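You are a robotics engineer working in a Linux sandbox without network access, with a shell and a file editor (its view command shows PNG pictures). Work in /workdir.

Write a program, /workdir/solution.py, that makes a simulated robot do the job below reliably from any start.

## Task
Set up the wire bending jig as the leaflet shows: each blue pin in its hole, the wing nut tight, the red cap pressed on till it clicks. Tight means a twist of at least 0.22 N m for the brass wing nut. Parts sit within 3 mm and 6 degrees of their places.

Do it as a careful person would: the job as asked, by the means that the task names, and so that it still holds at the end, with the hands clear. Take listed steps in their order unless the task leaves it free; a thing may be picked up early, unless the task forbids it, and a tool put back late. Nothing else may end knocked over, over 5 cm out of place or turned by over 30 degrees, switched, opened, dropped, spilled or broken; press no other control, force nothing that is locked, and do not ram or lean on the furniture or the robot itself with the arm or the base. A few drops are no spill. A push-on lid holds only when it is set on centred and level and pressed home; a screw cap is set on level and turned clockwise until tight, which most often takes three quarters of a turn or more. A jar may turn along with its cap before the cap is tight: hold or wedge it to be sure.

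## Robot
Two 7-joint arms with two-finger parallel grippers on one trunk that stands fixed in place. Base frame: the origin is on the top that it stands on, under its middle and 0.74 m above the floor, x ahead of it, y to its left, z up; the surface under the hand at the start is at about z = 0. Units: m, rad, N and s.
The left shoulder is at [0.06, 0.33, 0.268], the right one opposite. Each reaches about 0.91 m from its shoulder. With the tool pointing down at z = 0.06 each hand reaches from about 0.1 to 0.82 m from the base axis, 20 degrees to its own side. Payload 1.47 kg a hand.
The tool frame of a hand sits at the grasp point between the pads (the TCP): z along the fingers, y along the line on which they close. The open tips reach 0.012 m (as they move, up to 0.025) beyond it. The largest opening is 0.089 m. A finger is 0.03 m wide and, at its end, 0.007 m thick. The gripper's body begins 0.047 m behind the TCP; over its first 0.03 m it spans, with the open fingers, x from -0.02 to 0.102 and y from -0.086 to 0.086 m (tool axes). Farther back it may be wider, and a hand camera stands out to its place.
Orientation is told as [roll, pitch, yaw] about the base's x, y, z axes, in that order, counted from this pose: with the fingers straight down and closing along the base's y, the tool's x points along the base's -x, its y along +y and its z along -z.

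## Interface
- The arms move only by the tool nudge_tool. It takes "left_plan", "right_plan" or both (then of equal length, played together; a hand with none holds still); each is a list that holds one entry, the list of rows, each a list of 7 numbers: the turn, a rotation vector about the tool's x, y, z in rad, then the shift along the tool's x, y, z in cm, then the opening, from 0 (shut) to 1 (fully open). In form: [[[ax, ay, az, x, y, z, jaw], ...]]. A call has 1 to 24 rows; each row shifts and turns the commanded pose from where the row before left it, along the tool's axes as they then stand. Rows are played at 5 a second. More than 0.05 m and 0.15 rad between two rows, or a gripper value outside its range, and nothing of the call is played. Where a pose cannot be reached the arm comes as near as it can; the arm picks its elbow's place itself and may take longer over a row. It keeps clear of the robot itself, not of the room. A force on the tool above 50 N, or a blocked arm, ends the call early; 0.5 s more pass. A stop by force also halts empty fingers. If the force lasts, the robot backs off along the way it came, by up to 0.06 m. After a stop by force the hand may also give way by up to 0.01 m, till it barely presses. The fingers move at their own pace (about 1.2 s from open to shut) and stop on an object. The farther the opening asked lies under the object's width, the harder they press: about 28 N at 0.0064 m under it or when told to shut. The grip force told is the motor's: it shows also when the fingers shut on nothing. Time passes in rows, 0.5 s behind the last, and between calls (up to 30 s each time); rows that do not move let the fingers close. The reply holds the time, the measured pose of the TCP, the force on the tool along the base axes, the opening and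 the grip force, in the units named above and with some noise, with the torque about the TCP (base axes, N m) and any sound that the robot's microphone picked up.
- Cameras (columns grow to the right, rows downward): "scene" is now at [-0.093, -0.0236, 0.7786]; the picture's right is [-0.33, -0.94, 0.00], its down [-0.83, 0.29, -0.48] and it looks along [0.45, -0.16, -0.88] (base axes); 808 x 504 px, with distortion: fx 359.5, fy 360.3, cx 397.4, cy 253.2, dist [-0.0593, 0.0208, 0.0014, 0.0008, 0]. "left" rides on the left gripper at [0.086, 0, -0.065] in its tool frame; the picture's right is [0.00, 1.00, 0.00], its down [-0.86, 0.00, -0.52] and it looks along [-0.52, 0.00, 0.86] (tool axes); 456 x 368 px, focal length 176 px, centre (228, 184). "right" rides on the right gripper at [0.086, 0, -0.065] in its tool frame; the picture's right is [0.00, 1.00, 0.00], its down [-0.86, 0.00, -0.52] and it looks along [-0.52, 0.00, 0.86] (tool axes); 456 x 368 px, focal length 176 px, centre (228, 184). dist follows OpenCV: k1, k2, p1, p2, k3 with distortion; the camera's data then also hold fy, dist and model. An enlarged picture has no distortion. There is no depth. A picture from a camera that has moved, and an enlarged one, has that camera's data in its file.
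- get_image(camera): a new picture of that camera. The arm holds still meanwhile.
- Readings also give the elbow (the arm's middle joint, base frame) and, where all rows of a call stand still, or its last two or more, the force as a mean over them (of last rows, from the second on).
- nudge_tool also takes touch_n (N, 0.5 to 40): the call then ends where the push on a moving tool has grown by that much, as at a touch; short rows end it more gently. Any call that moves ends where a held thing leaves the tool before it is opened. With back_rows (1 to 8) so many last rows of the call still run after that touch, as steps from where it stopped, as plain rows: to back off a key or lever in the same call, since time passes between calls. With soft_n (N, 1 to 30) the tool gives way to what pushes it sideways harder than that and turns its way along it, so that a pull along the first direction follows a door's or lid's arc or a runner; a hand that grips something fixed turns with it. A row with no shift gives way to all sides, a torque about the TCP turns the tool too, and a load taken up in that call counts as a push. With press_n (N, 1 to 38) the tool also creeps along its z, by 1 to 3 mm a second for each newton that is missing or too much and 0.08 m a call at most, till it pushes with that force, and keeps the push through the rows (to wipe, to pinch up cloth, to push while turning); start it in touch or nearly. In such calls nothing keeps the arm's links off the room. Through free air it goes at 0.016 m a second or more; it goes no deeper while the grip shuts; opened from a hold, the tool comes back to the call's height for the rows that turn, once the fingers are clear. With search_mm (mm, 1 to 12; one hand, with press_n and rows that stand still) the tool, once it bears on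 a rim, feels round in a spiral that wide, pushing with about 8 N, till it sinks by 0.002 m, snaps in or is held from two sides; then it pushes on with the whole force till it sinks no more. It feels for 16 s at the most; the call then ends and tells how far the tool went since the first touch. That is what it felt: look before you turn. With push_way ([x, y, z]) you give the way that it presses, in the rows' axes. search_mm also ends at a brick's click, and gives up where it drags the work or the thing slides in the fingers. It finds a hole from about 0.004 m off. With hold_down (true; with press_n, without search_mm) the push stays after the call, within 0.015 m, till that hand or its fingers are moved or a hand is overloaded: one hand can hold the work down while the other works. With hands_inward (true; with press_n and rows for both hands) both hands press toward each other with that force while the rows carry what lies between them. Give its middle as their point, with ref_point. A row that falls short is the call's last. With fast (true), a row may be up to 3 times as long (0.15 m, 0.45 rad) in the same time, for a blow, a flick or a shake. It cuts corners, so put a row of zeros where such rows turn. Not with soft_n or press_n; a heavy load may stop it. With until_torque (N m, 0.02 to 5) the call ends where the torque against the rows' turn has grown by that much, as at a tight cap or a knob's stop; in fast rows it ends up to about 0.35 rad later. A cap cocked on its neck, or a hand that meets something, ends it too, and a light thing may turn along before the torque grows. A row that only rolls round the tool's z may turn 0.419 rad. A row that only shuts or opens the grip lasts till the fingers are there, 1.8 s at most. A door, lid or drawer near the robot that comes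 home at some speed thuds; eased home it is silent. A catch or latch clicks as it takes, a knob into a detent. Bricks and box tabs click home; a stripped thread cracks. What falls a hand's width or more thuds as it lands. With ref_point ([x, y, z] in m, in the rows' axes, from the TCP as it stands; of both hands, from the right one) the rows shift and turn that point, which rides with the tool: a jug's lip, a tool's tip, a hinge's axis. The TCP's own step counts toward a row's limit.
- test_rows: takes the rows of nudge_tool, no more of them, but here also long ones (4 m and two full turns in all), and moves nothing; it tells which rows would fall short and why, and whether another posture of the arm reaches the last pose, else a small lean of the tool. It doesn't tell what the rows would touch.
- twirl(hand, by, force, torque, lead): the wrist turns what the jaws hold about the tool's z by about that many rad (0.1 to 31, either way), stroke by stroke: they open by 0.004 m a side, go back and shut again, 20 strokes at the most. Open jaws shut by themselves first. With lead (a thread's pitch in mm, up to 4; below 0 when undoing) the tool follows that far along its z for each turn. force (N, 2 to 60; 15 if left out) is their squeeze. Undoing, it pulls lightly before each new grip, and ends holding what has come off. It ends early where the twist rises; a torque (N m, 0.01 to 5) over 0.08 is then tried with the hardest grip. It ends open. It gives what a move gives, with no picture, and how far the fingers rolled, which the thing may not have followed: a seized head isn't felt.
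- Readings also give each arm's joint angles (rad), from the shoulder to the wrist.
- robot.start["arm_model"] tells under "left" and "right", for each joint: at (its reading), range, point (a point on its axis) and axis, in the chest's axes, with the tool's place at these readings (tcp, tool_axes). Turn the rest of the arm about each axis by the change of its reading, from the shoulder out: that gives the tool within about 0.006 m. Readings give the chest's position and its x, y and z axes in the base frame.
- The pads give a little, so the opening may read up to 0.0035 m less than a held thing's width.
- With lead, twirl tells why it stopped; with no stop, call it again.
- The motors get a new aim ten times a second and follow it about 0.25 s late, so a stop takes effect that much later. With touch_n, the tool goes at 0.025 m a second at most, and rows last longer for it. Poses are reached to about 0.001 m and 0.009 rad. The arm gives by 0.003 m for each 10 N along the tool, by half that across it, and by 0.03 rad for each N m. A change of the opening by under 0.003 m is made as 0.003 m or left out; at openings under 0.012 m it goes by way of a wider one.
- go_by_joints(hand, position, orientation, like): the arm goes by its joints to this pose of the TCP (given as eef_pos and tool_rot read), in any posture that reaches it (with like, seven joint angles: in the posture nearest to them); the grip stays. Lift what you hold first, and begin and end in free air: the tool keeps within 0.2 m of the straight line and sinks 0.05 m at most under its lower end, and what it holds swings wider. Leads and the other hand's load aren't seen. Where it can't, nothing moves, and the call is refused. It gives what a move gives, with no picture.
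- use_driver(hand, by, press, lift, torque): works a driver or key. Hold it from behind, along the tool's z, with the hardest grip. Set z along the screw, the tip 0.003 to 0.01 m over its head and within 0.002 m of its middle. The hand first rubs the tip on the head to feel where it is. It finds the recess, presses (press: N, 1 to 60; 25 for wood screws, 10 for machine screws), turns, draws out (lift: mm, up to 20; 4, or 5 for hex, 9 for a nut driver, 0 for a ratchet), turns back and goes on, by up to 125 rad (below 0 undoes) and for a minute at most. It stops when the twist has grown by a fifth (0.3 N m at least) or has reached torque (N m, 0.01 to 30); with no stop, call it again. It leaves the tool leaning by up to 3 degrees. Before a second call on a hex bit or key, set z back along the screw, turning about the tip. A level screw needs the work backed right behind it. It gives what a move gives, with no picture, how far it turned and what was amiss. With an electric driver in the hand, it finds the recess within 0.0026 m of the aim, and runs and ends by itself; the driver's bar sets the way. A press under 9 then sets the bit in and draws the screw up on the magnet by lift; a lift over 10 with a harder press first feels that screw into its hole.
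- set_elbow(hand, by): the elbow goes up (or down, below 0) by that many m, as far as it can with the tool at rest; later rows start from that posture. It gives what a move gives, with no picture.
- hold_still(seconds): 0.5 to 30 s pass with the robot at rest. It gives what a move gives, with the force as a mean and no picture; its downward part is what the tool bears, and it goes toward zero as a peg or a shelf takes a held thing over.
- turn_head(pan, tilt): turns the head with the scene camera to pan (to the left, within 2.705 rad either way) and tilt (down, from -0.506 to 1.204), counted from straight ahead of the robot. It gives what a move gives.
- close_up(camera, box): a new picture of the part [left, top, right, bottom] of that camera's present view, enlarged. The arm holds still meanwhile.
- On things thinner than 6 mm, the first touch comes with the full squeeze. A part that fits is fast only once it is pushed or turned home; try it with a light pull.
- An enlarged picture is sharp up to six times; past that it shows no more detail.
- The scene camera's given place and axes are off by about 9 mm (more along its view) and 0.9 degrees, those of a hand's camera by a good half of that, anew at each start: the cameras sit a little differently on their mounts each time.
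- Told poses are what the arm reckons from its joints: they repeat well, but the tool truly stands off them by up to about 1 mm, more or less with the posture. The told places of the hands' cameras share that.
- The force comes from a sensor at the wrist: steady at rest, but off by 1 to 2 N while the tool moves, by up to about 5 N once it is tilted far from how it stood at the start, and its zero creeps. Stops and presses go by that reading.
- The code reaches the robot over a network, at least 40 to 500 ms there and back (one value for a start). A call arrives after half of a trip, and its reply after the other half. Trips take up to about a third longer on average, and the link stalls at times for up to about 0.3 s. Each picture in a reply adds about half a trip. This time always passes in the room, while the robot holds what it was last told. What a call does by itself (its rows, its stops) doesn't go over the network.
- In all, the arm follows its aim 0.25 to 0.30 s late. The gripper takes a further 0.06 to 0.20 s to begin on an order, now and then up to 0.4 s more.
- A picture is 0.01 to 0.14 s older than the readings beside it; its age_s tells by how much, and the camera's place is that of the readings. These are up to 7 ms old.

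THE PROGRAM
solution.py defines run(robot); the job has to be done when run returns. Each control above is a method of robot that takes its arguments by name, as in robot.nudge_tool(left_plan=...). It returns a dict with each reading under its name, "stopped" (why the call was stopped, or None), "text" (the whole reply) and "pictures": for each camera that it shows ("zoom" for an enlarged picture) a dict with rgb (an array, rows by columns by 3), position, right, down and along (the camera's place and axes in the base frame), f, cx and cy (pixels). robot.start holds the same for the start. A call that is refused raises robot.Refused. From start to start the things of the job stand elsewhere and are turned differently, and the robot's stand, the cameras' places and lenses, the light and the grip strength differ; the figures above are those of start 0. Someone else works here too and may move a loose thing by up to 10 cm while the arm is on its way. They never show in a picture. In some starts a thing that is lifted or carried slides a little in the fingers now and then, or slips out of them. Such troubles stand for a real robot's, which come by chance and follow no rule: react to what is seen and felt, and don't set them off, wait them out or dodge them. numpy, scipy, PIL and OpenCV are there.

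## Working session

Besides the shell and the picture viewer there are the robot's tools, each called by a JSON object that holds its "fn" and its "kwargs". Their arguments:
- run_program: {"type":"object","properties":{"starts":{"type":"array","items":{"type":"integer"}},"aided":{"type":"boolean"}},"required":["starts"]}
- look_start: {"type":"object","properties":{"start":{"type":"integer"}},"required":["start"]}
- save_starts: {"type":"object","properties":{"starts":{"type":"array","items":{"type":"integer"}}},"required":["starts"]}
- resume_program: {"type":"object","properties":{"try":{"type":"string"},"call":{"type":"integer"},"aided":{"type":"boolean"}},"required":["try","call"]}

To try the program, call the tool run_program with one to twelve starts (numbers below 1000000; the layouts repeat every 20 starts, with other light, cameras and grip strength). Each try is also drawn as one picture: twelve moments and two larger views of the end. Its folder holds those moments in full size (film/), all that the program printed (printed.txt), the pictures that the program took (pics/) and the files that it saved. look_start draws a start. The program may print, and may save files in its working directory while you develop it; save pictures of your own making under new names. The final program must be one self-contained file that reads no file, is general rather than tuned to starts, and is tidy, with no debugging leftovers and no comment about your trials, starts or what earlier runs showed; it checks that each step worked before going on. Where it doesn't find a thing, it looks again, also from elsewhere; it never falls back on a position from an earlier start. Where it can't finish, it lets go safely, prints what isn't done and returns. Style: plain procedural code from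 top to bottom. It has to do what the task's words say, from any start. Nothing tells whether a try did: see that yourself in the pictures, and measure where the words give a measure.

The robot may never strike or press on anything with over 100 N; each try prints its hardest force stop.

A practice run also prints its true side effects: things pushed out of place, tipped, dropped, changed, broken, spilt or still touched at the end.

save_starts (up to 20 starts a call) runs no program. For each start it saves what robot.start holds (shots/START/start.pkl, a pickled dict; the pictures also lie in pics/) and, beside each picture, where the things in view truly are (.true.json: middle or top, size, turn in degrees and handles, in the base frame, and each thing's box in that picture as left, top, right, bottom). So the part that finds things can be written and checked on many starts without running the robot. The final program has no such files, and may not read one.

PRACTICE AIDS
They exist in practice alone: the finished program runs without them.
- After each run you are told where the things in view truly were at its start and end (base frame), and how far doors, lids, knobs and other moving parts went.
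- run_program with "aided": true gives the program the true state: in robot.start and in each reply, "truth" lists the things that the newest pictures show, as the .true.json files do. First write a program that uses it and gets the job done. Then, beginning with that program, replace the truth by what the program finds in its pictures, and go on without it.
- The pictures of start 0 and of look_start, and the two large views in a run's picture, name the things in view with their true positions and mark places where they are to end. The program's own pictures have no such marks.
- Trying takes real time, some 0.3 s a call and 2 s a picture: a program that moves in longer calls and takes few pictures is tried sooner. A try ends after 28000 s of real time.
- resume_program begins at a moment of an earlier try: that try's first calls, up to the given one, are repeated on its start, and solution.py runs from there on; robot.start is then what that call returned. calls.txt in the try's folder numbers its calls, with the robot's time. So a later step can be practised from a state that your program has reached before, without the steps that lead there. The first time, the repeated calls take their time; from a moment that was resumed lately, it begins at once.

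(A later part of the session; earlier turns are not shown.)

{"fn": "run_program", "kwargs": {"starts": [140,141,142,143,144,145,146,147,148,149,150,154], "aided": true}}

```text
start 140: the program ran to its end; ended at 1349 s after 711 calls; force stops 0; side effects: none; picture: runs/036_start140/film.png
truly, at the start (base frame, m): blue forming pin middle [0.409, 0.278, 0.034], turned 177.0 degrees; blue forming pin middle [0.376, 0.265, 0.034], turned -137.0 degrees; blue forming pin middle [0.392, 0.191, 0.034], turned -89.0 degrees; blue forming pin middle [0.495, 0.1, 0.034], turned 132.0 degrees; blue forming pin middle [0.45, 0.065, 0.034], turned -90.0 degrees; large black former middle [0.341, 0.151, 0.022], turned 65.0 degrees; large black former middle [0.225, -0.142, 0.022], turned -179.0 degrees; small brass former middle [0.27, -0.029, 0.022], turned -11.0 degrees; yellow stop block middle [0.197, 0.134, 0.015], turned 177.0 degrees; green clamp bar middle [0.207, -0.333, 0.014], turned -131.0 degrees; white pivot collar middle [0.355, -0.287, 0.019], turned 41.0 degrees; bending lever middle [0.45, -0.395, 0.028], turned 0.0 degrees; drilled jig plate middle [0.385, -0.12, 0.041], turned -90.0 degrees; bending jig work board middle [0.365, -0.12, 0.014], turned -90.0 degrees; bending jig leaflet middle [0.631, -0.103, 0.133], turned -90.0 degrees
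truly, at the end (base frame, m): blue forming pin middle [0.385, -0.15, 0.04], turned 139.0 degrees; blue forming pin middle [0.355, -0.12, 0.04], turned 175.0 degrees; blue forming pin middle [0.415, -0.12, 0.04], turned 71.0 degrees; blue forming pin middle [0.445, -0.09, 0.04], turned -108.0 degrees; blue forming pin middle [0.415, -0.06, 0.04], turned -87.0 degrees; large black former middle [0.355, -0.119, 0.044], turned 33.0 degrees; large black former middle [0.416, -0.119, 0.044], turned 146.0 degrees; small brass former middle [0.385, -0.15, 0.044], turned 86.0 degrees; yellow stop block middle [0.4, -0.03, 0.039], turned 90.0 degrees; green clamp bar middle [0.325, -0.074, 0.037], turned -90.0 degrees; white pivot collar middle [0.435, -0.2, 0.041], turned 74.0 degrees; bending lever middle [0.36, -0.199, 0.052], turned -90.0 degrees; brass wing nut middle [0.325, -0.06, 0.059], turned -123.0 degrees; red pivot cap middle [0.435, -0.2, 0.066], turned 14.0 degrees
The right hand has lost the nut.
The wing nut is down and resists a twist of 0.3 N m.
The left hand has lost the black former.
The left hand has lost the black former.
The cap has clicked on.
The jig is set up as the leaflet shows.

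start 141: the program ran to its end; ended at 1586 s after 930 calls; force stops 0; side effects: none; picture: runs/036_start141/film.png
truly, at the start (base frame, m): blue forming pin middle [0.44, 0.195, 0.034], turned 92.0 degrees; blue forming pin middle [0.438, 0.233, 0.034], turned 100.0 degrees; blue forming pin middle [0.317, 0.358, 0.034], turned -84.0 degrees; blue forming pin middle [0.463, 0.148, 0.034], turned 75.0 degrees; blue forming pin middle [0.455, -0.136, 0.034], turned -142.0 degrees; large black former middle [0.21, 0.057, 0.022], turned -88.0 degrees; large black former middle [0.211, 0.133, 0.022], turned -127.0 degrees; small brass former middle [0.168, -0.062, 0.022], turned -4.0 degrees; yellow stop block middle [0.27, 0.307, 0.029], turned 175.0 degrees; green clamp bar middle [0.176, -0.285, 0.024], turned -122.0 degrees; white pivot collar middle [0.284, -0.445, 0.019], turned -97.0 degrees; bending lever middle [0.4, -0.345, 0.028], turned 0.0 degrees; brass wing nut middle [0.151, -0.361, 0.01], turned -177.0 degrees; red pivot cap middle [0.29, -0.387, 0.022], turned -38.0 degrees; bending jig leaflet middle [0.594, 0.039, 0.133], turned -92.0 degrees; drilled jig plate middle [0.335, -0.07, 0.041], turned -90.0 degrees
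truly, at the end (base frame, m): blue forming pin middle [0.395, -0.04, 0.04], turned -131.0 degrees; blue forming pin middle [0.365, -0.069, 0.04], turned 79.0 degrees; blue forming pin middle [0.305, -0.07, 0.04], turned -144.0 degrees; blue forming pin middle [0.365, -0.01, 0.04], turned -2.0 degrees; blue forming pin middle [0.335, -0.1, 0.04], turned -137.0 degrees; large black former middle [0.305, -0.069, 0.044], turned 82.0 degrees; large black former middle [0.365, -0.069, 0.044], turned 159.0 degrees; small brass former middle [0.335, -0.1, 0.044], turned -108.0 degrees; yellow stop block middle [0.35, 0.02, 0.039], turned 90.0 degrees; green clamp bar middle [0.275, -0.024, 0.037], turned -88.0 degrees; white pivot collar middle [0.385, -0.15, 0.041], turned -42.0 degrees; bending lever middle [0.31, -0.15, 0.052], turned -90.0 degrees; brass wing nut middle [0.275, -0.01, 0.059], turned -123.0 degrees; red pivot cap middle [0.385, -0.15, 0.066], turned -1.0 degrees
The left hand has lost the nut.
The wing nut is down and resists a twist of 0.3 N m.
The left hand has lost the pin.
The right hand has lost the brass former.
The cap has clicked on.
The jig is set up as the leaflet shows.

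start 142: the program ran to its end; ended at 1263 s after 752 calls; force stops 0; side effects: none; picture: runs/036_start142/film.png
truly, at the start (base frame, m): blue forming pin middle [0.471, 0.283, 0.02], turned -167.0 degrees; blue forming pin middle [0.45, 0.421, 0.034], turned -37.0 degrees; blue forming pin middle [0.332, 0.445, 0.034], turned -156.0 degrees; blue forming pin middle [0.36, 0.174, 0.034], turned -115.0 degrees; blue forming pin middle [0.464, 0.019, 0.034], turned 56.0 degrees; large black former middle [0.312, 0.203, 0.022], turned -119.0 degrees; large black former middle [0.202, 0.182, 0.022], turned -70.0 degrees; small brass former middle [0.193, 0.235, 0.022], turned 73.0 degrees; yellow stop block middle [0.12, 0.231, 0.015], turned 60.0 degrees; green clamp bar middle [0.182, -0.217, 0.024], turned 102.0 degrees; white pivot collar middle [0.168, -0.11, 0.019], turned 174.0 degrees; bending lever middle [0.4, -0.245, 0.028], turned 0.0 degrees; brass wing nut middle [0.14, -0.191, 0.008], turned 179.0 degrees; red pivot cap middle [0.276, -0.36, 0.022], turned 173.0 degrees; bending jig leaflet middle [0.595, 0.03, 0.133], turned -90.0 degrees; drilled jig plate middle [0.335, 0.03, 0.041], turned -90.0 degrees
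truly, at the end (base frame, m): blue forming pin middle [0.305, 0.03, 0.04], turned 131.0 degrees; blue forming pin middle [0.365, 0.03, 0.04], turned -18.0 degrees; blue forming pin middle [0.335, 0.0, 0.04], turned 82.0 degrees; blue forming pin middle [0.395, 0.06, 0.04], turned -136.0 degrees; blue forming pin middle [0.365, 0.09, 0.04], turned 116.0 degrees; large black former middle [0.366, 0.029, 0.044], turned 54.0 degrees; large black former middle [0.305, 0.029, 0.044], turned -77.0 degrees; small brass former middle [0.336, 0.0, 0.044], turned 151.0 degrees; yellow stop block middle [0.35, 0.12, 0.039], turned 90.0 degrees; green clamp bar middle [0.275, 0.076, 0.037], turned -90.0 degrees; white pivot collar middle [0.385, -0.05, 0.041], turned -53.0 degrees; bending lever middle [0.31, -0.05, 0.052], turned -90.0 degrees; brass wing nut middle [0.275, 0.09, 0.059], turned -9.0 degrees; red pivot cap middle [0.385, -0.05, 0.066], turned -160.0 degrees; orange work t-shirt middle [0.304, 0.608, 0.04], its own corners (two of the hem, then the upper outer ends) [[0.307, 0.726, 0.007], [0.315, 0.59, 0.001], [0.197, 0.707, 0.005], [0.37, 0.687, 0.001]], the middle of its top edge [0.284, 0.479, 0.01], 13% lying open
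The right hand has lost the bar.
The wing nut is down and resists a twist of 0.3 N m.
The right hand has lost the black former.
The cap has clicked on.
The jig is set up as the leaflet shows.

start 143: the program ran to its end; ended at 1515 s after 739 calls; force stops 0; side effects: none; picture: runs/036_start143/film.png
truly, at the start (base frame, m): blue forming pin middle [0.522, 0.415, 0.02], turned -70.0 degrees; blue forming pin middle [0.536, 0.461, 0.006], turned 89.0 degrees; blue forming pin middle [0.512, 0.333, 0.034], turned 107.0 degrees; blue forming pin middle [0.49, -0.062, 0.034], turned 103.0 degrees; blue forming pin middle [0.523, 0.157, 0.02], turned 47.0 degrees; large black former middle [0.256, 0.134, 0.022], turned 129.0 degrees; large black former middle [0.285, 0.389, 0.022], turned 50.0 degrees; small brass former middle [0.281, 0.228, 0.022], turned 162.0 degrees; yellow stop block middle [0.204, 0.409, 0.019], turned -180.0 degrees; green clamp bar middle [0.198, -0.227, 0.014], turned 161.0 degrees; white pivot collar middle [0.24, -0.118, 0.019], turned 105.0 degrees; bending lever middle [0.45, -0.245, 0.028], turned 0.0 degrees; brass wing nut middle [0.289, -0.252, 0.022], turned 17.0 degrees; red pivot cap middle [0.197, -0.089, 0.008], turned -85.0 degrees; drilled jig plate middle [0.385, 0.03, 0.041], turned -90.0 degrees; bending jig work board middle [0.365, 0.03, 0.014], turned -90.0 degrees
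truly, at the end (base frame, m): blue forming pin middle [0.385, 0.0, 0.04], turned 143.0 degrees; blue forming pin middle [0.355, 0.03, 0.04], turned -18.0 degrees; blue forming pin middle [0.445, 0.06, 0.04], turned -125.0 degrees; blue forming pin middle [0.415, 0.09, 0.04], turned 34.0 degrees; blue forming pin middle [0.415, 0.03, 0.04], turned -151.0 degrees; large black former middle [0.355, 0.03, 0.044], turned -71.0 degrees; large black former middle [0.416, 0.03, 0.044], turned 36.0 degrees; small brass former middle [0.385, 0.001, 0.044], turned -136.0 degrees; yellow stop block middle [0.4, 0.12, 0.039], turned -90.0 degrees; green clamp bar middle [0.325, 0.076, 0.037], turned -90.0 degrees; white pivot collar middle [0.435, -0.05, 0.041], turned -152.0 degrees; bending lever middle [0.359, -0.05, 0.052], turned -90.0 degrees; brass wing nut middle [0.325, 0.09, 0.059], turned -13.0 degrees; red pivot cap middle [0.435, -0.05, 0.066], turned -130.0 degrees
The left hand has lost the block.
The wing nut is down and resists a twist of 0.3 N m.
The cap has clicked on.
The jig is set up as the leaflet shows.

start 144: the program ran to its end; ended at 1339 s after 719 calls; force stops 0; side effects: none; picture: runs/036_start144/film.png
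truly, at the start (base frame, m): blue forming pin middle [0.492, 0.295, 0.034], turned -110.0 degrees; blue forming pin middle [0.505, 0.36, 0.034], turned -56.0 degrees; blue forming pin middle [0.484, 0.397, 0.034], turned 134.0 degrees; blue forming pin middle [0.536, 0.162, 0.017], turned -163.0 degrees; blue forming pin middle [0.484, 0.143, 0.034], turned -2.0 degrees; large black former middle [0.179, 0.201, 0.008], turned 93.0 degrees; large black former middle [0.199, 0.351, 0.015], turned -87.0 degrees; small brass former middle [0.182, 0.007, 0.008], turned 43.0 degrees; yellow stop block middle [0.226, 0.289, 0.029], turned 119.0 degrees; green clamp bar middle [0.258, -0.29, 0.022], turned 29.0 degrees; white pivot collar middle [0.319, -0.318, 0.019], turned -39.0 degrees; bending lever middle [0.45, -0.245, 0.028], turned 0.0 degrees; brass wing nut middle [0.206, -0.209, 0.011], turned 135.0 degrees; red pivot cap middle [0.193, -0.149, 0.008], turned -54.0 degrees; drilled jig plate middle [0.385, 0.03, 0.041], turned -90.0 degrees; bending jig work board middle [0.365, 0.03, 0.014], turned -90.0 degrees
truly, at the end (base frame, m): blue forming pin middle [0.385, 0.0, 0.04], turned -1.0 degrees; blue forming pin middle [0.415, 0.03, 0.04], turned -76.0 degrees; blue forming pin middle [0.414, 0.09, 0.04], turned -19.0 degrees; blue forming pin middle [0.355, 0.03, 0.04], turned 38.0 degrees; blue forming pin middle [0.444, 0.06, 0.04], turned 114.0 degrees; large black former middle [0.415, 0.03, 0.044], turned 173.0 degrees; large black former middle [0.355, 0.029, 0.044], turned -32.0 degrees; small brass former middle [0.385, 0.0, 0.044], turned 58.0 degrees; yellow stop block middle [0.399, 0.12, 0.039], turned 91.0 degrees; green clamp bar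 middle [0.324, 0.076, 0.037], turned -90.0 degrees; white pivot collar middle [0.435, -0.05, 0.041], turned -161.0 degrees; bending lever middle [0.36, -0.05, 0.052], turned -90.0 degrees; brass wing nut middle [0.324, 0.09, 0.059], turned -12.0 degrees; red pivot cap middle [0.435, -0.05, 0.066], turned -113.0 degrees
The wing nut is down and resists a twist of 0.3 N m.
The left hand has lost the pin.
The cap has clicked on.
The jig is set up as the leaflet shows.

start 145: the program ran to its end; ended at 1496 s after 826 calls; force stops 0; side effects: none; picture: runs/036_start145/film.png
truly, at the start (base frame, m): blue forming pin middle [0.493, 0.28, 0.034], turned -169.0 degrees; blue forming pin middle [0.522, 0.211, 0.02], turned 72.0 degrees; blue forming pin middle [0.413, 0.284, 0.034], turned 164.0 degrees; blue forming pin middle [0.496, 0.12, 0.034], turned -13.0 degrees; blue forming pin middle [0.449, 0.066, 0.034], turned 139.0 degrees; large black former middle [0.317, 0.236, 0.022], turned -113.0 degrees; large black former middle [0.286, 0.33, 0.022], turned -133.0 degrees; small brass former middle [0.285, 0.151, 0.022], turned 112.0 degrees; yellow stop block middle [0.24, -0.012, 0.029], turned -61.0 degrees; green clamp bar middle [0.297, -0.326, 0.024], turned 46.0 degrees; white pivot collar middle [0.259, -0.205, 0.019], turned -113.0 degrees; bending lever middle [0.45, -0.345, 0.028], turned 0.0 degrees; brass wing nut middle [0.194, -0.383, 0.008], turned 63.0 degrees; red pivot cap middle [0.17, -0.206, 0.008], turned -40.0 degrees; drilled jig plate middle [0.385, -0.07, 0.041], turned -90.0 degrees; bending jig work board middle [0.365, -0.07, 0.014], turned -90.0 degrees
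truly, at the end (base frame, m): blue forming pin middle [0.415, -0.01, 0.04], turned -147.0 degrees; blue forming pin middle [0.385, -0.1, 0.04], turned -97.0 degrees; blue forming pin middle [0.415, -0.07, 0.04], turned -20.0 degrees; blue forming pin middle [0.445, -0.04, 0.04], turned -38.0 degrees; blue forming pin middle [0.355, -0.07, 0.04], turned 166.0 degrees; large black former middle [0.355, -0.071, 0.044], turned 128.0 degrees; large black former middle [0.415, -0.07, 0.044], turned -106.0 degrees; small brass former middle [0.385, -0.1, 0.044], turned 15.0 degrees; yellow stop block middle [0.4, 0.02, 0.039], turned 90.0 degrees; green clamp bar middle [0.325, -0.024, 0.037], turned -90.0 degrees; white pivot collar middle [0.435, -0.15, 0.041], turned -115.0 degrees; bending lever middle [0.359, -0.15, 0.052], turned -90.0 degrees; brass wing nut middle [0.325, -0.01, 0.059], turned 57.0 degrees; red pivot cap middle [0.435, -0.15, 0.066], turned 64.0 degrees
The wing nut is down and resists a twist of 0.3 N m.
The left hand has lost the pin.
The right hand has lost the pin.
The left hand has lost the black former.
The cap has clicked on.
The jig is set up as the leaflet shows.

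start 146: the program ran to its end; ended at 1318 s after 751 calls; force stops 0; side effects: none; picture: runs/036_start146/film.png
truly, at the start (base frame, m): blue forming pin middle [0.514, 0.316, 0.034], turned 175.0 degrees; blue forming pin middle [0.482, 0.373, 0.034], turned 49.0 degrees; blue forming pin middle [0.377, 0.367, 0.034], turned 28.0 degrees; blue forming pin middle [0.481, 0.128, 0.034], turned -57.0 degrees; blue forming pin middle [0.422, 0.184, 0.034], turned -109.0 degrees; large black former middle [0.256, 0.327, 0.022], turned -164.0 degrees; large black former middle [0.216, 0.035, 0.022], turned 140.0 degrees; small brass former middle [0.327, 0.204, 0.022], turned 89.0 degrees; yellow stop block middle [0.216, 0.121, 0.029], turned -167.0 degrees; green clamp bar middle [0.167, -0.318, 0.008], turned -58.0 degrees; white pivot collar middle [0.344, -0.373, 0.019], turned -146.0 degrees; bending lever middle [0.45, -0.295, 0.028], turned 0.0 degrees; brass wing nut middle [0.172, -0.259, 0.008], turned 0.0 degrees; red pivot cap middle [0.257, -0.125, 0.022], turned 163.0 degrees; drilled jig plate middle [0.385, -0.02, 0.041], turned -90.0 degrees; bending jig leaflet middle [0.644, 0.01, 0.133], turned -91.0 degrees
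truly, at the end (base frame, m): blue forming pin middle [0.385, -0.05, 0.04], turned -16.0 degrees; blue forming pin middle [0.445, 0.01, 0.04], turned 37.0 degrees; blue forming pin middle [0.415, -0.02, 0.04], turned -23.0 degrees; blue forming pin middle [0.415, 0.04, 0.04], turned 49.0 degrees; blue forming pin middle [0.355, -0.02, 0.04], turned -128.0 degrees; large black former middle [0.416, -0.02, 0.044], turned 75.0 degrees; large black former middle [0.355, -0.02, 0.044], turned -46.0 degrees; small brass former middle [0.385, -0.05, 0.044], turned 140.0 degrees; yellow stop block middle [0.4, 0.07, 0.039], turned -90.0 degrees; green clamp bar middle [0.325, 0.026, 0.037], turned -90.0 degrees; white pivot collar middle [0.435, -0.1, 0.041], turned -150.0 degrees; bending lever middle [0.359, -0.1, 0.052], turned -90.0 degrees; brass wing nut middle [0.325, 0.04, 0.059], turned -15.0 degrees; red pivot cap middle [0.435, -0.1, 0.066], turned 152.0 degrees
The left hand has lost the nut.
The right hand has lost the nut.
The wing nut is down and resists a twist of 0.3 N m.
The right hand has lost the lever.
The cap has clicked on.
The jig is set up as the leaflet shows.

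start 147: the program ran to its end; ended at 1120 s after 662 calls; force stops 0; side effects: none; picture: runs/036_start147/film.png
truly, at the start (base frame, m): blue forming pin middle [0.412, 0.291, 0.034], turned 50.0 degrees; blue forming pin middle [0.42, 0.402, 0.034], turned 37.0 degrees; blue forming pin middle [0.527, 0.393, 0.02], turned -59.0 degrees; blue forming pin middle [0.526, 0.015, 0.02], turned 80.0 degrees; blue forming pin middle [0.507, 0.059, 0.034], turned 135.0 degrees; large black former middle [0.313, 0.366, 0.022], turned 25.0 degrees; large black former middle [0.329, 0.277, 0.022], turned -22.0 degrees; small brass former middle [0.178, 0.15, 0.008], turned -156.0 degrees; yellow stop block middle [0.24, 0.349, 0.03], turned 43.0 degrees; green clamp bar middle [0.205, -0.19, 0.014], turned -144.0 degrees; white pivot collar middle [0.236, -0.131, 0.019], turned -23.0 degrees; bending lever middle [0.45, -0.245, 0.028], turned 0.0 degrees; brass wing nut middle [0.249, -0.267, 0.022], turned 10.0 degrees; red pivot cap middle [0.352, -0.204, 0.022], turned -119.0 degrees; drilled jig plate middle [0.385, 0.03, 0.041], turned -90.0 degrees; bending jig work board middle [0.365, 0.03, 0.014], turned -90.0 degrees
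truly, at the end (base frame, m): blue forming pin middle [0.445, 0.06, 0.04], turned 133.0 degrees; blue forming pin middle [0.415, 0.09, 0.04], turned 83.0 degrees; blue forming pin middle [0.355, 0.03, 0.04], turned -109.0 degrees; blue forming pin middle [0.385, 0.0, 0.04], turned 7.0 degrees; blue forming pin middle [0.415, 0.03, 0.04], turned -87.0 degrees; large black former middle [0.355, 0.03, 0.044], turned 22.0 degrees; large black former middle [0.415, 0.03, 0.044], turned -120.0 degrees; small brass former middle [0.385, 0.0, 0.044], turned 48.0 degrees; yellow stop block middle [0.4, 0.12, 0.039], turned 90.0 degrees; green clamp bar middle [0.325, 0.076, 0.037], turned -90.0 degrees; white pivot collar middle [0.435, -0.05, 0.041], turned 166.0 degrees; bending lever middle [0.36, -0.05, 0.052], turned -90.0 degrees; brass wing nut middle [0.325, 0.09, 0.059], turned -12.0 degrees; red pivot cap middle [0.435, -0.05, 0.066], turned 115.0 degrees
The wing nut is down and resists a twist of 0.3 N m.
The right hand has lost the brass former.
The cap has clicked on.
The jig is set up as the leaflet shows.

start 148: the program ran to its end; ended at 1343 s after 727 calls; force stops 0; side effects: none; picture: runs/036_start148/film.png
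truly, at the start (base frame, m): blue forming pin middle [0.5, 0.407, 0.034], turned 93.0 degrees; blue forming pin middle [0.535, 0.335, 0.006], turned 90.0 degrees; blue forming pin middle [0.511, 0.307, 0.034], turned -84.0 degrees; blue forming pin middle [0.522, 0.04, 0.02], turned -171.0 degrees; blue forming pin middle [0.535, 0.164, 0.013], turned 58.0 degrees; large black former middle [0.221, 0.075, 0.022], turned 157.0 degrees; large black former middle [0.245, 0.177, 0.022], turned 139.0 degrees; small brass former middle [0.369, 0.401, 0.022], turned 58.0 degrees; yellow stop block middle [0.191, 0.367, 0.009], turned -19.0 degrees; green clamp bar middle [0.183, -0.285, 0.008], turned 30.0 degrees; white pivot collar middle [0.352, -0.212, 0.019], turned 20.0 degrees; bending lever middle [0.45, -0.245, 0.028], turned 0.0 degrees; brass wing nut middle [0.183, -0.205, 0.008], turned -43.0 degrees; red pivot cap middle [0.316, -0.253, 0.022], turned -172.0 degrees; drilled jig plate middle [0.385, 0.03, 0.041], turned -90.0 degrees; bending jig work board middle [0.365, 0.03, 0.014], turned -90.0 degrees
truly, at the end (base frame, m): blue forming pin middle [0.445, 0.06, 0.04], turned 141.0 degrees; blue forming pin middle [0.355, 0.03, 0.04], turned 131.0 degrees; blue forming pin middle [0.415, 0.09, 0.04], turned 69.0 degrees; blue forming pin middle [0.415, 0.03, 0.04], turned -179.0 degrees; blue forming pin middle [0.385, 0.0, 0.04], turned 102.0 degrees; large black former middle [0.355, 0.03, 0.044], turned 146.0 degrees; large black former middle [0.415, 0.03, 0.044], turned 4.0 degrees; small brass former middle [0.385, 0.0, 0.044], turned -157.0 degrees; yellow stop block middle [0.4, 0.12, 0.039], turned 90.0 degrees; green clamp bar middle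 [0.324, 0.075, 0.037], turned -90.0 degrees; white pivot collar middle [0.435, -0.05, 0.041], turned 60.0 degrees; bending lever middle [0.36, -0.05, 0.052], turned -90.0 degrees; brass wing nut middle [0.325, 0.09, 0.059], turned 168.0 degrees; red pivot cap middle [0.435, -0.05, 0.066], turned -58.0 degrees
The wing nut is down and resists a twist of 0.3 N m.
The cap has clicked on.
The jig is set up as the leaflet shows.

start 149: the program ran to its end; ended at 1231 s after 724 calls; force stops 0; side effects: none; picture: runs/036_start149/film.png
truly, at the start (base frame, m): blue forming pin middle [0.538, 0.369, 0.006], turned 90.0 degrees; blue forming pin middle [0.4, 0.351, 0.034], turned 28.0 degrees; blue forming pin middle [0.486, 0.356, 0.034], turned -169.0 degrees; blue forming pin middle [0.507, 0.244, 0.034], turned -115.0 degrees; blue forming pin middle [0.486, 0.179, 0.034], turned 85.0 degrees; large black former middle [0.276, 0.224, 0.022], turned 59.0 degrees; large black former middle [0.187, 0.117, 0.008], turned -173.0 degrees; small brass former middle [0.309, 0.429, 0.022], turned 178.0 degrees; yellow stop block middle [0.173, 0.189, 0.015], turned -104.0 degrees; green clamp bar middle [0.211, -0.278, 0.016], turned -22.0 degrees; white pivot collar middle [0.325, -0.114, 0.019], turned 117.0 degrees; bending lever middle [0.45, -0.245, 0.028], turned 0.0 degrees; brass wing nut middle [0.193, -0.199, 0.008], turned -110.0 degrees; red pivot cap middle [0.307, -0.189, 0.022], turned -48.0 degrees; drilled jig plate middle [0.385, 0.03, 0.041], turned -90.0 degrees; bending jig work board middle [0.365, 0.03, 0.014], turned -90.0 degrees
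truly, at the end (base frame, m): blue forming pin middle [0.355, 0.03, 0.04], turned -124.0 degrees; blue forming pin middle [0.415, 0.03, 0.04], turned 72.0 degrees; blue forming pin middle [0.415, 0.09, 0.04], turned 174.0 degrees; blue forming pin middle [0.385, 0.0, 0.04], turned 11.0 degrees; blue forming pin middle [0.445, 0.06, 0.04], turned -158.0 degrees; large black former middle [0.415, 0.03, 0.044], turned -98.0 degrees; large black former middle [0.355, 0.03, 0.044], turned 128.0 degrees; small brass former middle [0.386, 0.0, 0.044], turned -39.0 degrees; yellow stop block middle [0.4, 0.12, 0.039], turned -90.0 degrees; green clamp bar middle [0.325, 0.076, 0.037], turned -90.0 degrees; white pivot collar middle [0.435, -0.05, 0.041], turned 14.0 degrees; bending lever middle [0.359, -0.05, 0.052], turned -90.0 degrees; brass wing nut middle [0.325, 0.09, 0.059], turned -111.0 degrees; red pivot cap middle [0.435, -0.05, 0.066], turned 123.0 degrees
The wing nut is down and resists a twist of 0.3 N m.
The left hand has lost the pin.
The left hand has lost the pin.
The cap has clicked on.
The jig is set up as the leaflet shows.

start 150: the program ran to its end; ended at 1313 s after 723 calls; force stops 0; side effects: none; picture: runs/036_start150/film.png
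truly, at the start (base frame, m): blue forming pin middle [0.376, 0.363, 0.034], turned 27.0 degrees; blue forming pin middle [0.493, 0.271, 0.034], turned -16.0 degrees; blue forming pin middle [0.468, 0.482, 0.006], turned -177.0 degrees; blue forming pin middle [0.494, 0.176, 0.034], turned -40.0 degrees; blue forming pin middle [0.495, 0.223, 0.034], turned 38.0 degrees; large black former middle [0.256, 0.373, 0.022], turned -39.0 degrees; large black former middle [0.317, 0.389, 0.022], turned -75.0 degrees; small brass former middle [0.194, 0.156, 0.008], turned -21.0 degrees; yellow stop block middle [0.352, 0.2, 0.029], turned -80.0 degrees; green clamp bar middle [0.174, -0.223, 0.008], turned -92.0 degrees; white pivot collar middle [0.271, -0.09, 0.019], turned 124.0 degrees; bending lever middle [0.45, -0.245, 0.028], turned 0.0 degrees; brass wing nut middle [0.287, -0.261, 0.022], turned -80.0 degrees; red pivot cap middle [0.317, -0.11, 0.022], turned -46.0 degrees; drilled jig plate middle [0.385, 0.03, 0.041], turned -90.0 degrees; bending jig work board middle [0.365, 0.03, 0.014], turned -90.0 degrees
truly, at the end (base frame, m): blue forming pin middle [0.385, 0.0, 0.04], turned -9.0 degrees; blue forming pin middle [0.415, 0.03, 0.04], turned -163.0 degrees; blue forming pin middle [0.355, 0.03, 0.04], turned 164.0 degrees; blue forming pin middle [0.445, 0.06, 0.04], turned 154.0 degrees; blue forming pin middle [0.415, 0.09, 0.04], turned -132.0 degrees; large black former middle [0.355, 0.03, 0.044], turned -90.0 degrees; large black former middle [0.415, 0.03, 0.044], turned -114.0 degrees; small brass former middle [0.386, 0.0, 0.044], turned 69.0 degrees; yellow stop block middle [0.4, 0.121, 0.039], turned -90.0 degrees; green clamp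 bar middle [0.325, 0.077, 0.037], turned -90.0 degrees; white pivot collar middle [0.435, -0.05, 0.041], turned 38.0 degrees; bending lever middle [0.36, -0.05, 0.052], turned -90.0 degrees; brass wing nut middle [0.325, 0.09, 0.059], turned -12.0 degrees; red pivot cap middle [0.435, -0.05, 0.066], turned -94.0 degrees
The wing nut is down and resists a twist of 0.3 N m.
The cap has clicked on.
The jig is set up as the leaflet shows.

start 154: the program ran to its end; ended at 1745 s after 910 calls; force stops 0; side effects: none; picture: runs/036_start154/film.png
truly, at the start (base frame, m): blue forming pin middle [0.343, 0.276, 0.034], turned 84.0 degrees; blue forming pin middle [0.369, 0.377, 0.034], turned -80.0 degrees; blue forming pin middle [0.29, 0.535, 0.014], turned -46.0 degrees; blue forming pin middle [0.455, 0.241, 0.034], turned -84.0 degrees; blue forming pin middle [0.399, -0.054, 0.034], turned 88.0 degrees; large black former middle [0.152, 0.378, 0.015], turned -75.0 degrees; large black former middle [0.224, 0.213, 0.022], turned -170.0 degrees; small brass former middle [0.208, 0.081, 0.022], turned 180.0 degrees; yellow stop block middle [0.274, 0.344, 0.029], turned 79.0 degrees; green clamp bar middle [0.12, -0.129, 0.008], turned 16.0 degrees; white pivot collar middle [0.329, -0.215, 0.019], turned 104.0 degrees; bending lever middle [0.4, -0.195, 0.028], turned 0.0 degrees; brass wing nut middle [0.157, -0.22, 0.01], turned 67.0 degrees; red pivot cap middle [0.242, -0.083, 0.022], turned -88.0 degrees; drilled jig plate middle [0.335, 0.08, 0.041], turned -90.0 degrees; bending jig leaflet middle [0.584, 0.08, 0.133], turned -89.0 degrees
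truly, at the end (base frame, m): blue forming pin middle [0.335, 0.05, 0.04], turned 33.0 degrees; blue forming pin middle [0.365, 0.14, 0.04], turned 39.0 degrees; blue forming pin middle [0.305, 0.08, 0.04], turned 64.0 degrees; blue forming pin middle [0.365, 0.08, 0.04], turned -34.0 degrees; blue forming pin middle [0.395, 0.11, 0.04], turned -6.0 degrees; large black former middle [0.305, 0.08, 0.044], turned 45.0 degrees; large black former middle [0.365, 0.081, 0.044], turned -74.0 degrees; small brass former middle [0.335, 0.05, 0.044], turned -117.0 degrees; yellow stop block middle [0.35, 0.17, 0.039], turned -90.0 degrees; green clamp bar middle [0.275, 0.126, 0.037], turned -90.0 degrees; white pivot collar middle [0.385, 0.0, 0.041], turned -78.0 degrees; bending lever middle [0.31, 0.0, 0.052], turned -90.0 degrees; brass wing nut middle [0.275, 0.14, 0.059], turned 177.0 degrees; red pivot cap middle [0.385, 0.0, 0.066], turned 35.0 degrees; orange work t-shirt middle [0.3, 0.658, 0.038], its own corners (two of the hem, then the upper outer ends) [[0.307, 0.776, 0.007], [0.315, 0.64, 0.001], [0.197, 0.757, 0.005], [0.37, 0.737, 0.001]], the middle of its top edge [0.287, 0.531, 0.007], 13% lying open
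The left hand has lost the block.
The left hand has lost the nut.
The wing nut is down and resists a twist of 0.3 N m.
The right hand has lost the lever.
The cap has clicked on.
The jig is set up as the leaflet shows.
```

```bash
cd /workdir && ls && python dev/dig.py 036 2>&1 | tail -80
```

```text
data
dev
pics
runs
shots
solution.py
src
start0
truth20.txt
036_start140 block:v nut:SDROPtSvSssf far:DROPpv near:DROPpv lever:h cap:fh
      ok [] [] ['nut [-0.4 -0.1 -0.3] y-123.0 t0', 'lever [ 0.   0.8 -0. ] y-90.0 t0', 'cap [-0.5 -0.2  0. ] y14.0 t0'] snaps True t=1346
036_start141 block:v bar:Ssh nut:SrrrsSsssDROPpvf p22:hhIsf p24:DROPtIfv p35:h brass:DROPpviv lever:h
      ok [] [] ['nut [-0.3 -0.2 -0.3] y-123.0 t0', 'lever [ 0.3 -0.1 -0. ] y-90.0 t0', 'cap [-0.2 -0.1  0. ] y-1.0 t0'] snaps True t=1584
036_start142 block:v bar:SDROPtcSvs nut:ssf near:pv cap:fh
      ok [] [] ['nut [ 0.3 -0.  -0.3] y-9.0 t0', 'lever [ 0.8 -0.1 -0. ] y-90.0 t0', 'cap [ 0.3 -0.1  0. ] y-160.0 t0'] snaps True t=1262
036_start143 block:vSDROPtSvs nut:ssf p24:h p44:s lever:h cap:fh
      ok [] [] ['nut [ 0.1  0.  -0.3] y-13.0 t0', 'lever [-0.2  0.1 -0. ] y-90.0 t0', 'cap [0.3 0.1 0. ] y-130.0 t0'] snaps True t=1512
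036_start144 block:vh nut:Sssf p24:DROPtIfv brass:iv near:s cap:fhh
      ok [] [] ['nut [-1.1 -0.1 -0.3] y-12.0 t0', 'lever [ 0.5 -0.  -0. ] y-90.0 t0', 'cap [-0. -0.  0.] y-113.0 t0'] snaps True t=1336
036_start145 block:v nut:SsSsssf p13:DROPpv p44:sDROPtIfv far:DROPtIfv lever:h cap:ss
      ok [] [] ['nut [ 0.2  0.3 -0.3] y57.0 t0', 'lever [-0.3  0.2 -0. ] y-90.0 t0', 'cap [0.2 0.2 0. ] y64.0 t0'] snaps True t=1493
036_start146 block:v nut:pvDROPpvFivSssf lever:DROPpv cap:fh
      ok [] [] ['nut [ 0.3 -0.2 -0.3] y-15.0 t0', 'lever [-0.  0. -0.] y-90.0 t0', 'cap [0.5 0.  0. ] y152.0 t0'] snaps True t=1316
036_start147 block:v nut:ssf brass:DROPtIfv collar:h lever:h cap:fhh
      ok [] [] ['nut [ 0.1  0.3 -0.3] y-12.0 t0', 'lever [ 0.3  0.1 -0. ] y-90.0 t0', 'cap [-0.2  0.1  0. ] y115.0 t0'] snaps True t=1119
036_start148 block:vs bar:h nut:ssf p22:h p35:s p44:vs lever:h
      ok [] [] ['nut [ 0.4  0.1 -0.3] y168.0 t0', 'lever [ 0.6 -0.1 -0. ] y-90.0 t0', 'cap [ 0.1 -0.1  0. ] y-58.0 t0'] snaps True t=1341
036_start149 block:v bar:h nut:srsf p24:DROPpv p35:DROPtSvp p44:s lever:h cap:fh
      ok [] [] ['nut [-0.   0.8 -0.3] y-111.0 t0', 'lever [-0.3  1.  -0. ] y-90.0 t0', 'cap [0.2 1.  0. ] y123.0 t0'] snaps True t=1229
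036_start150 block:v bar:t nut:Ssssf p13:h p44:ssh collar:h lever:h cap:fh
      ok [] [] ['nut [-0.   0.2 -0.3] y-12.0 t0', 'lever [ 0.3  0.1 -0. ] y-90.0 t0', 'cap [-0.2  0.1  0. ] y-94.0 t0'] snaps True t=1311
036_start154 block:vDROPtIfv nut:Ssvsf p35:s p44:sr lever:IsfIsfIsfDROPpv cap:fhh
      ok [] [] ['nut [-0.4 -0.  -0.3] y177.0 t0', 'lever [ 0.1 -0.  -0. ] y-90.0 t0', 'cap [-0.4 -0.   0. ] y35.0 t0'] snaps True t=1742
```

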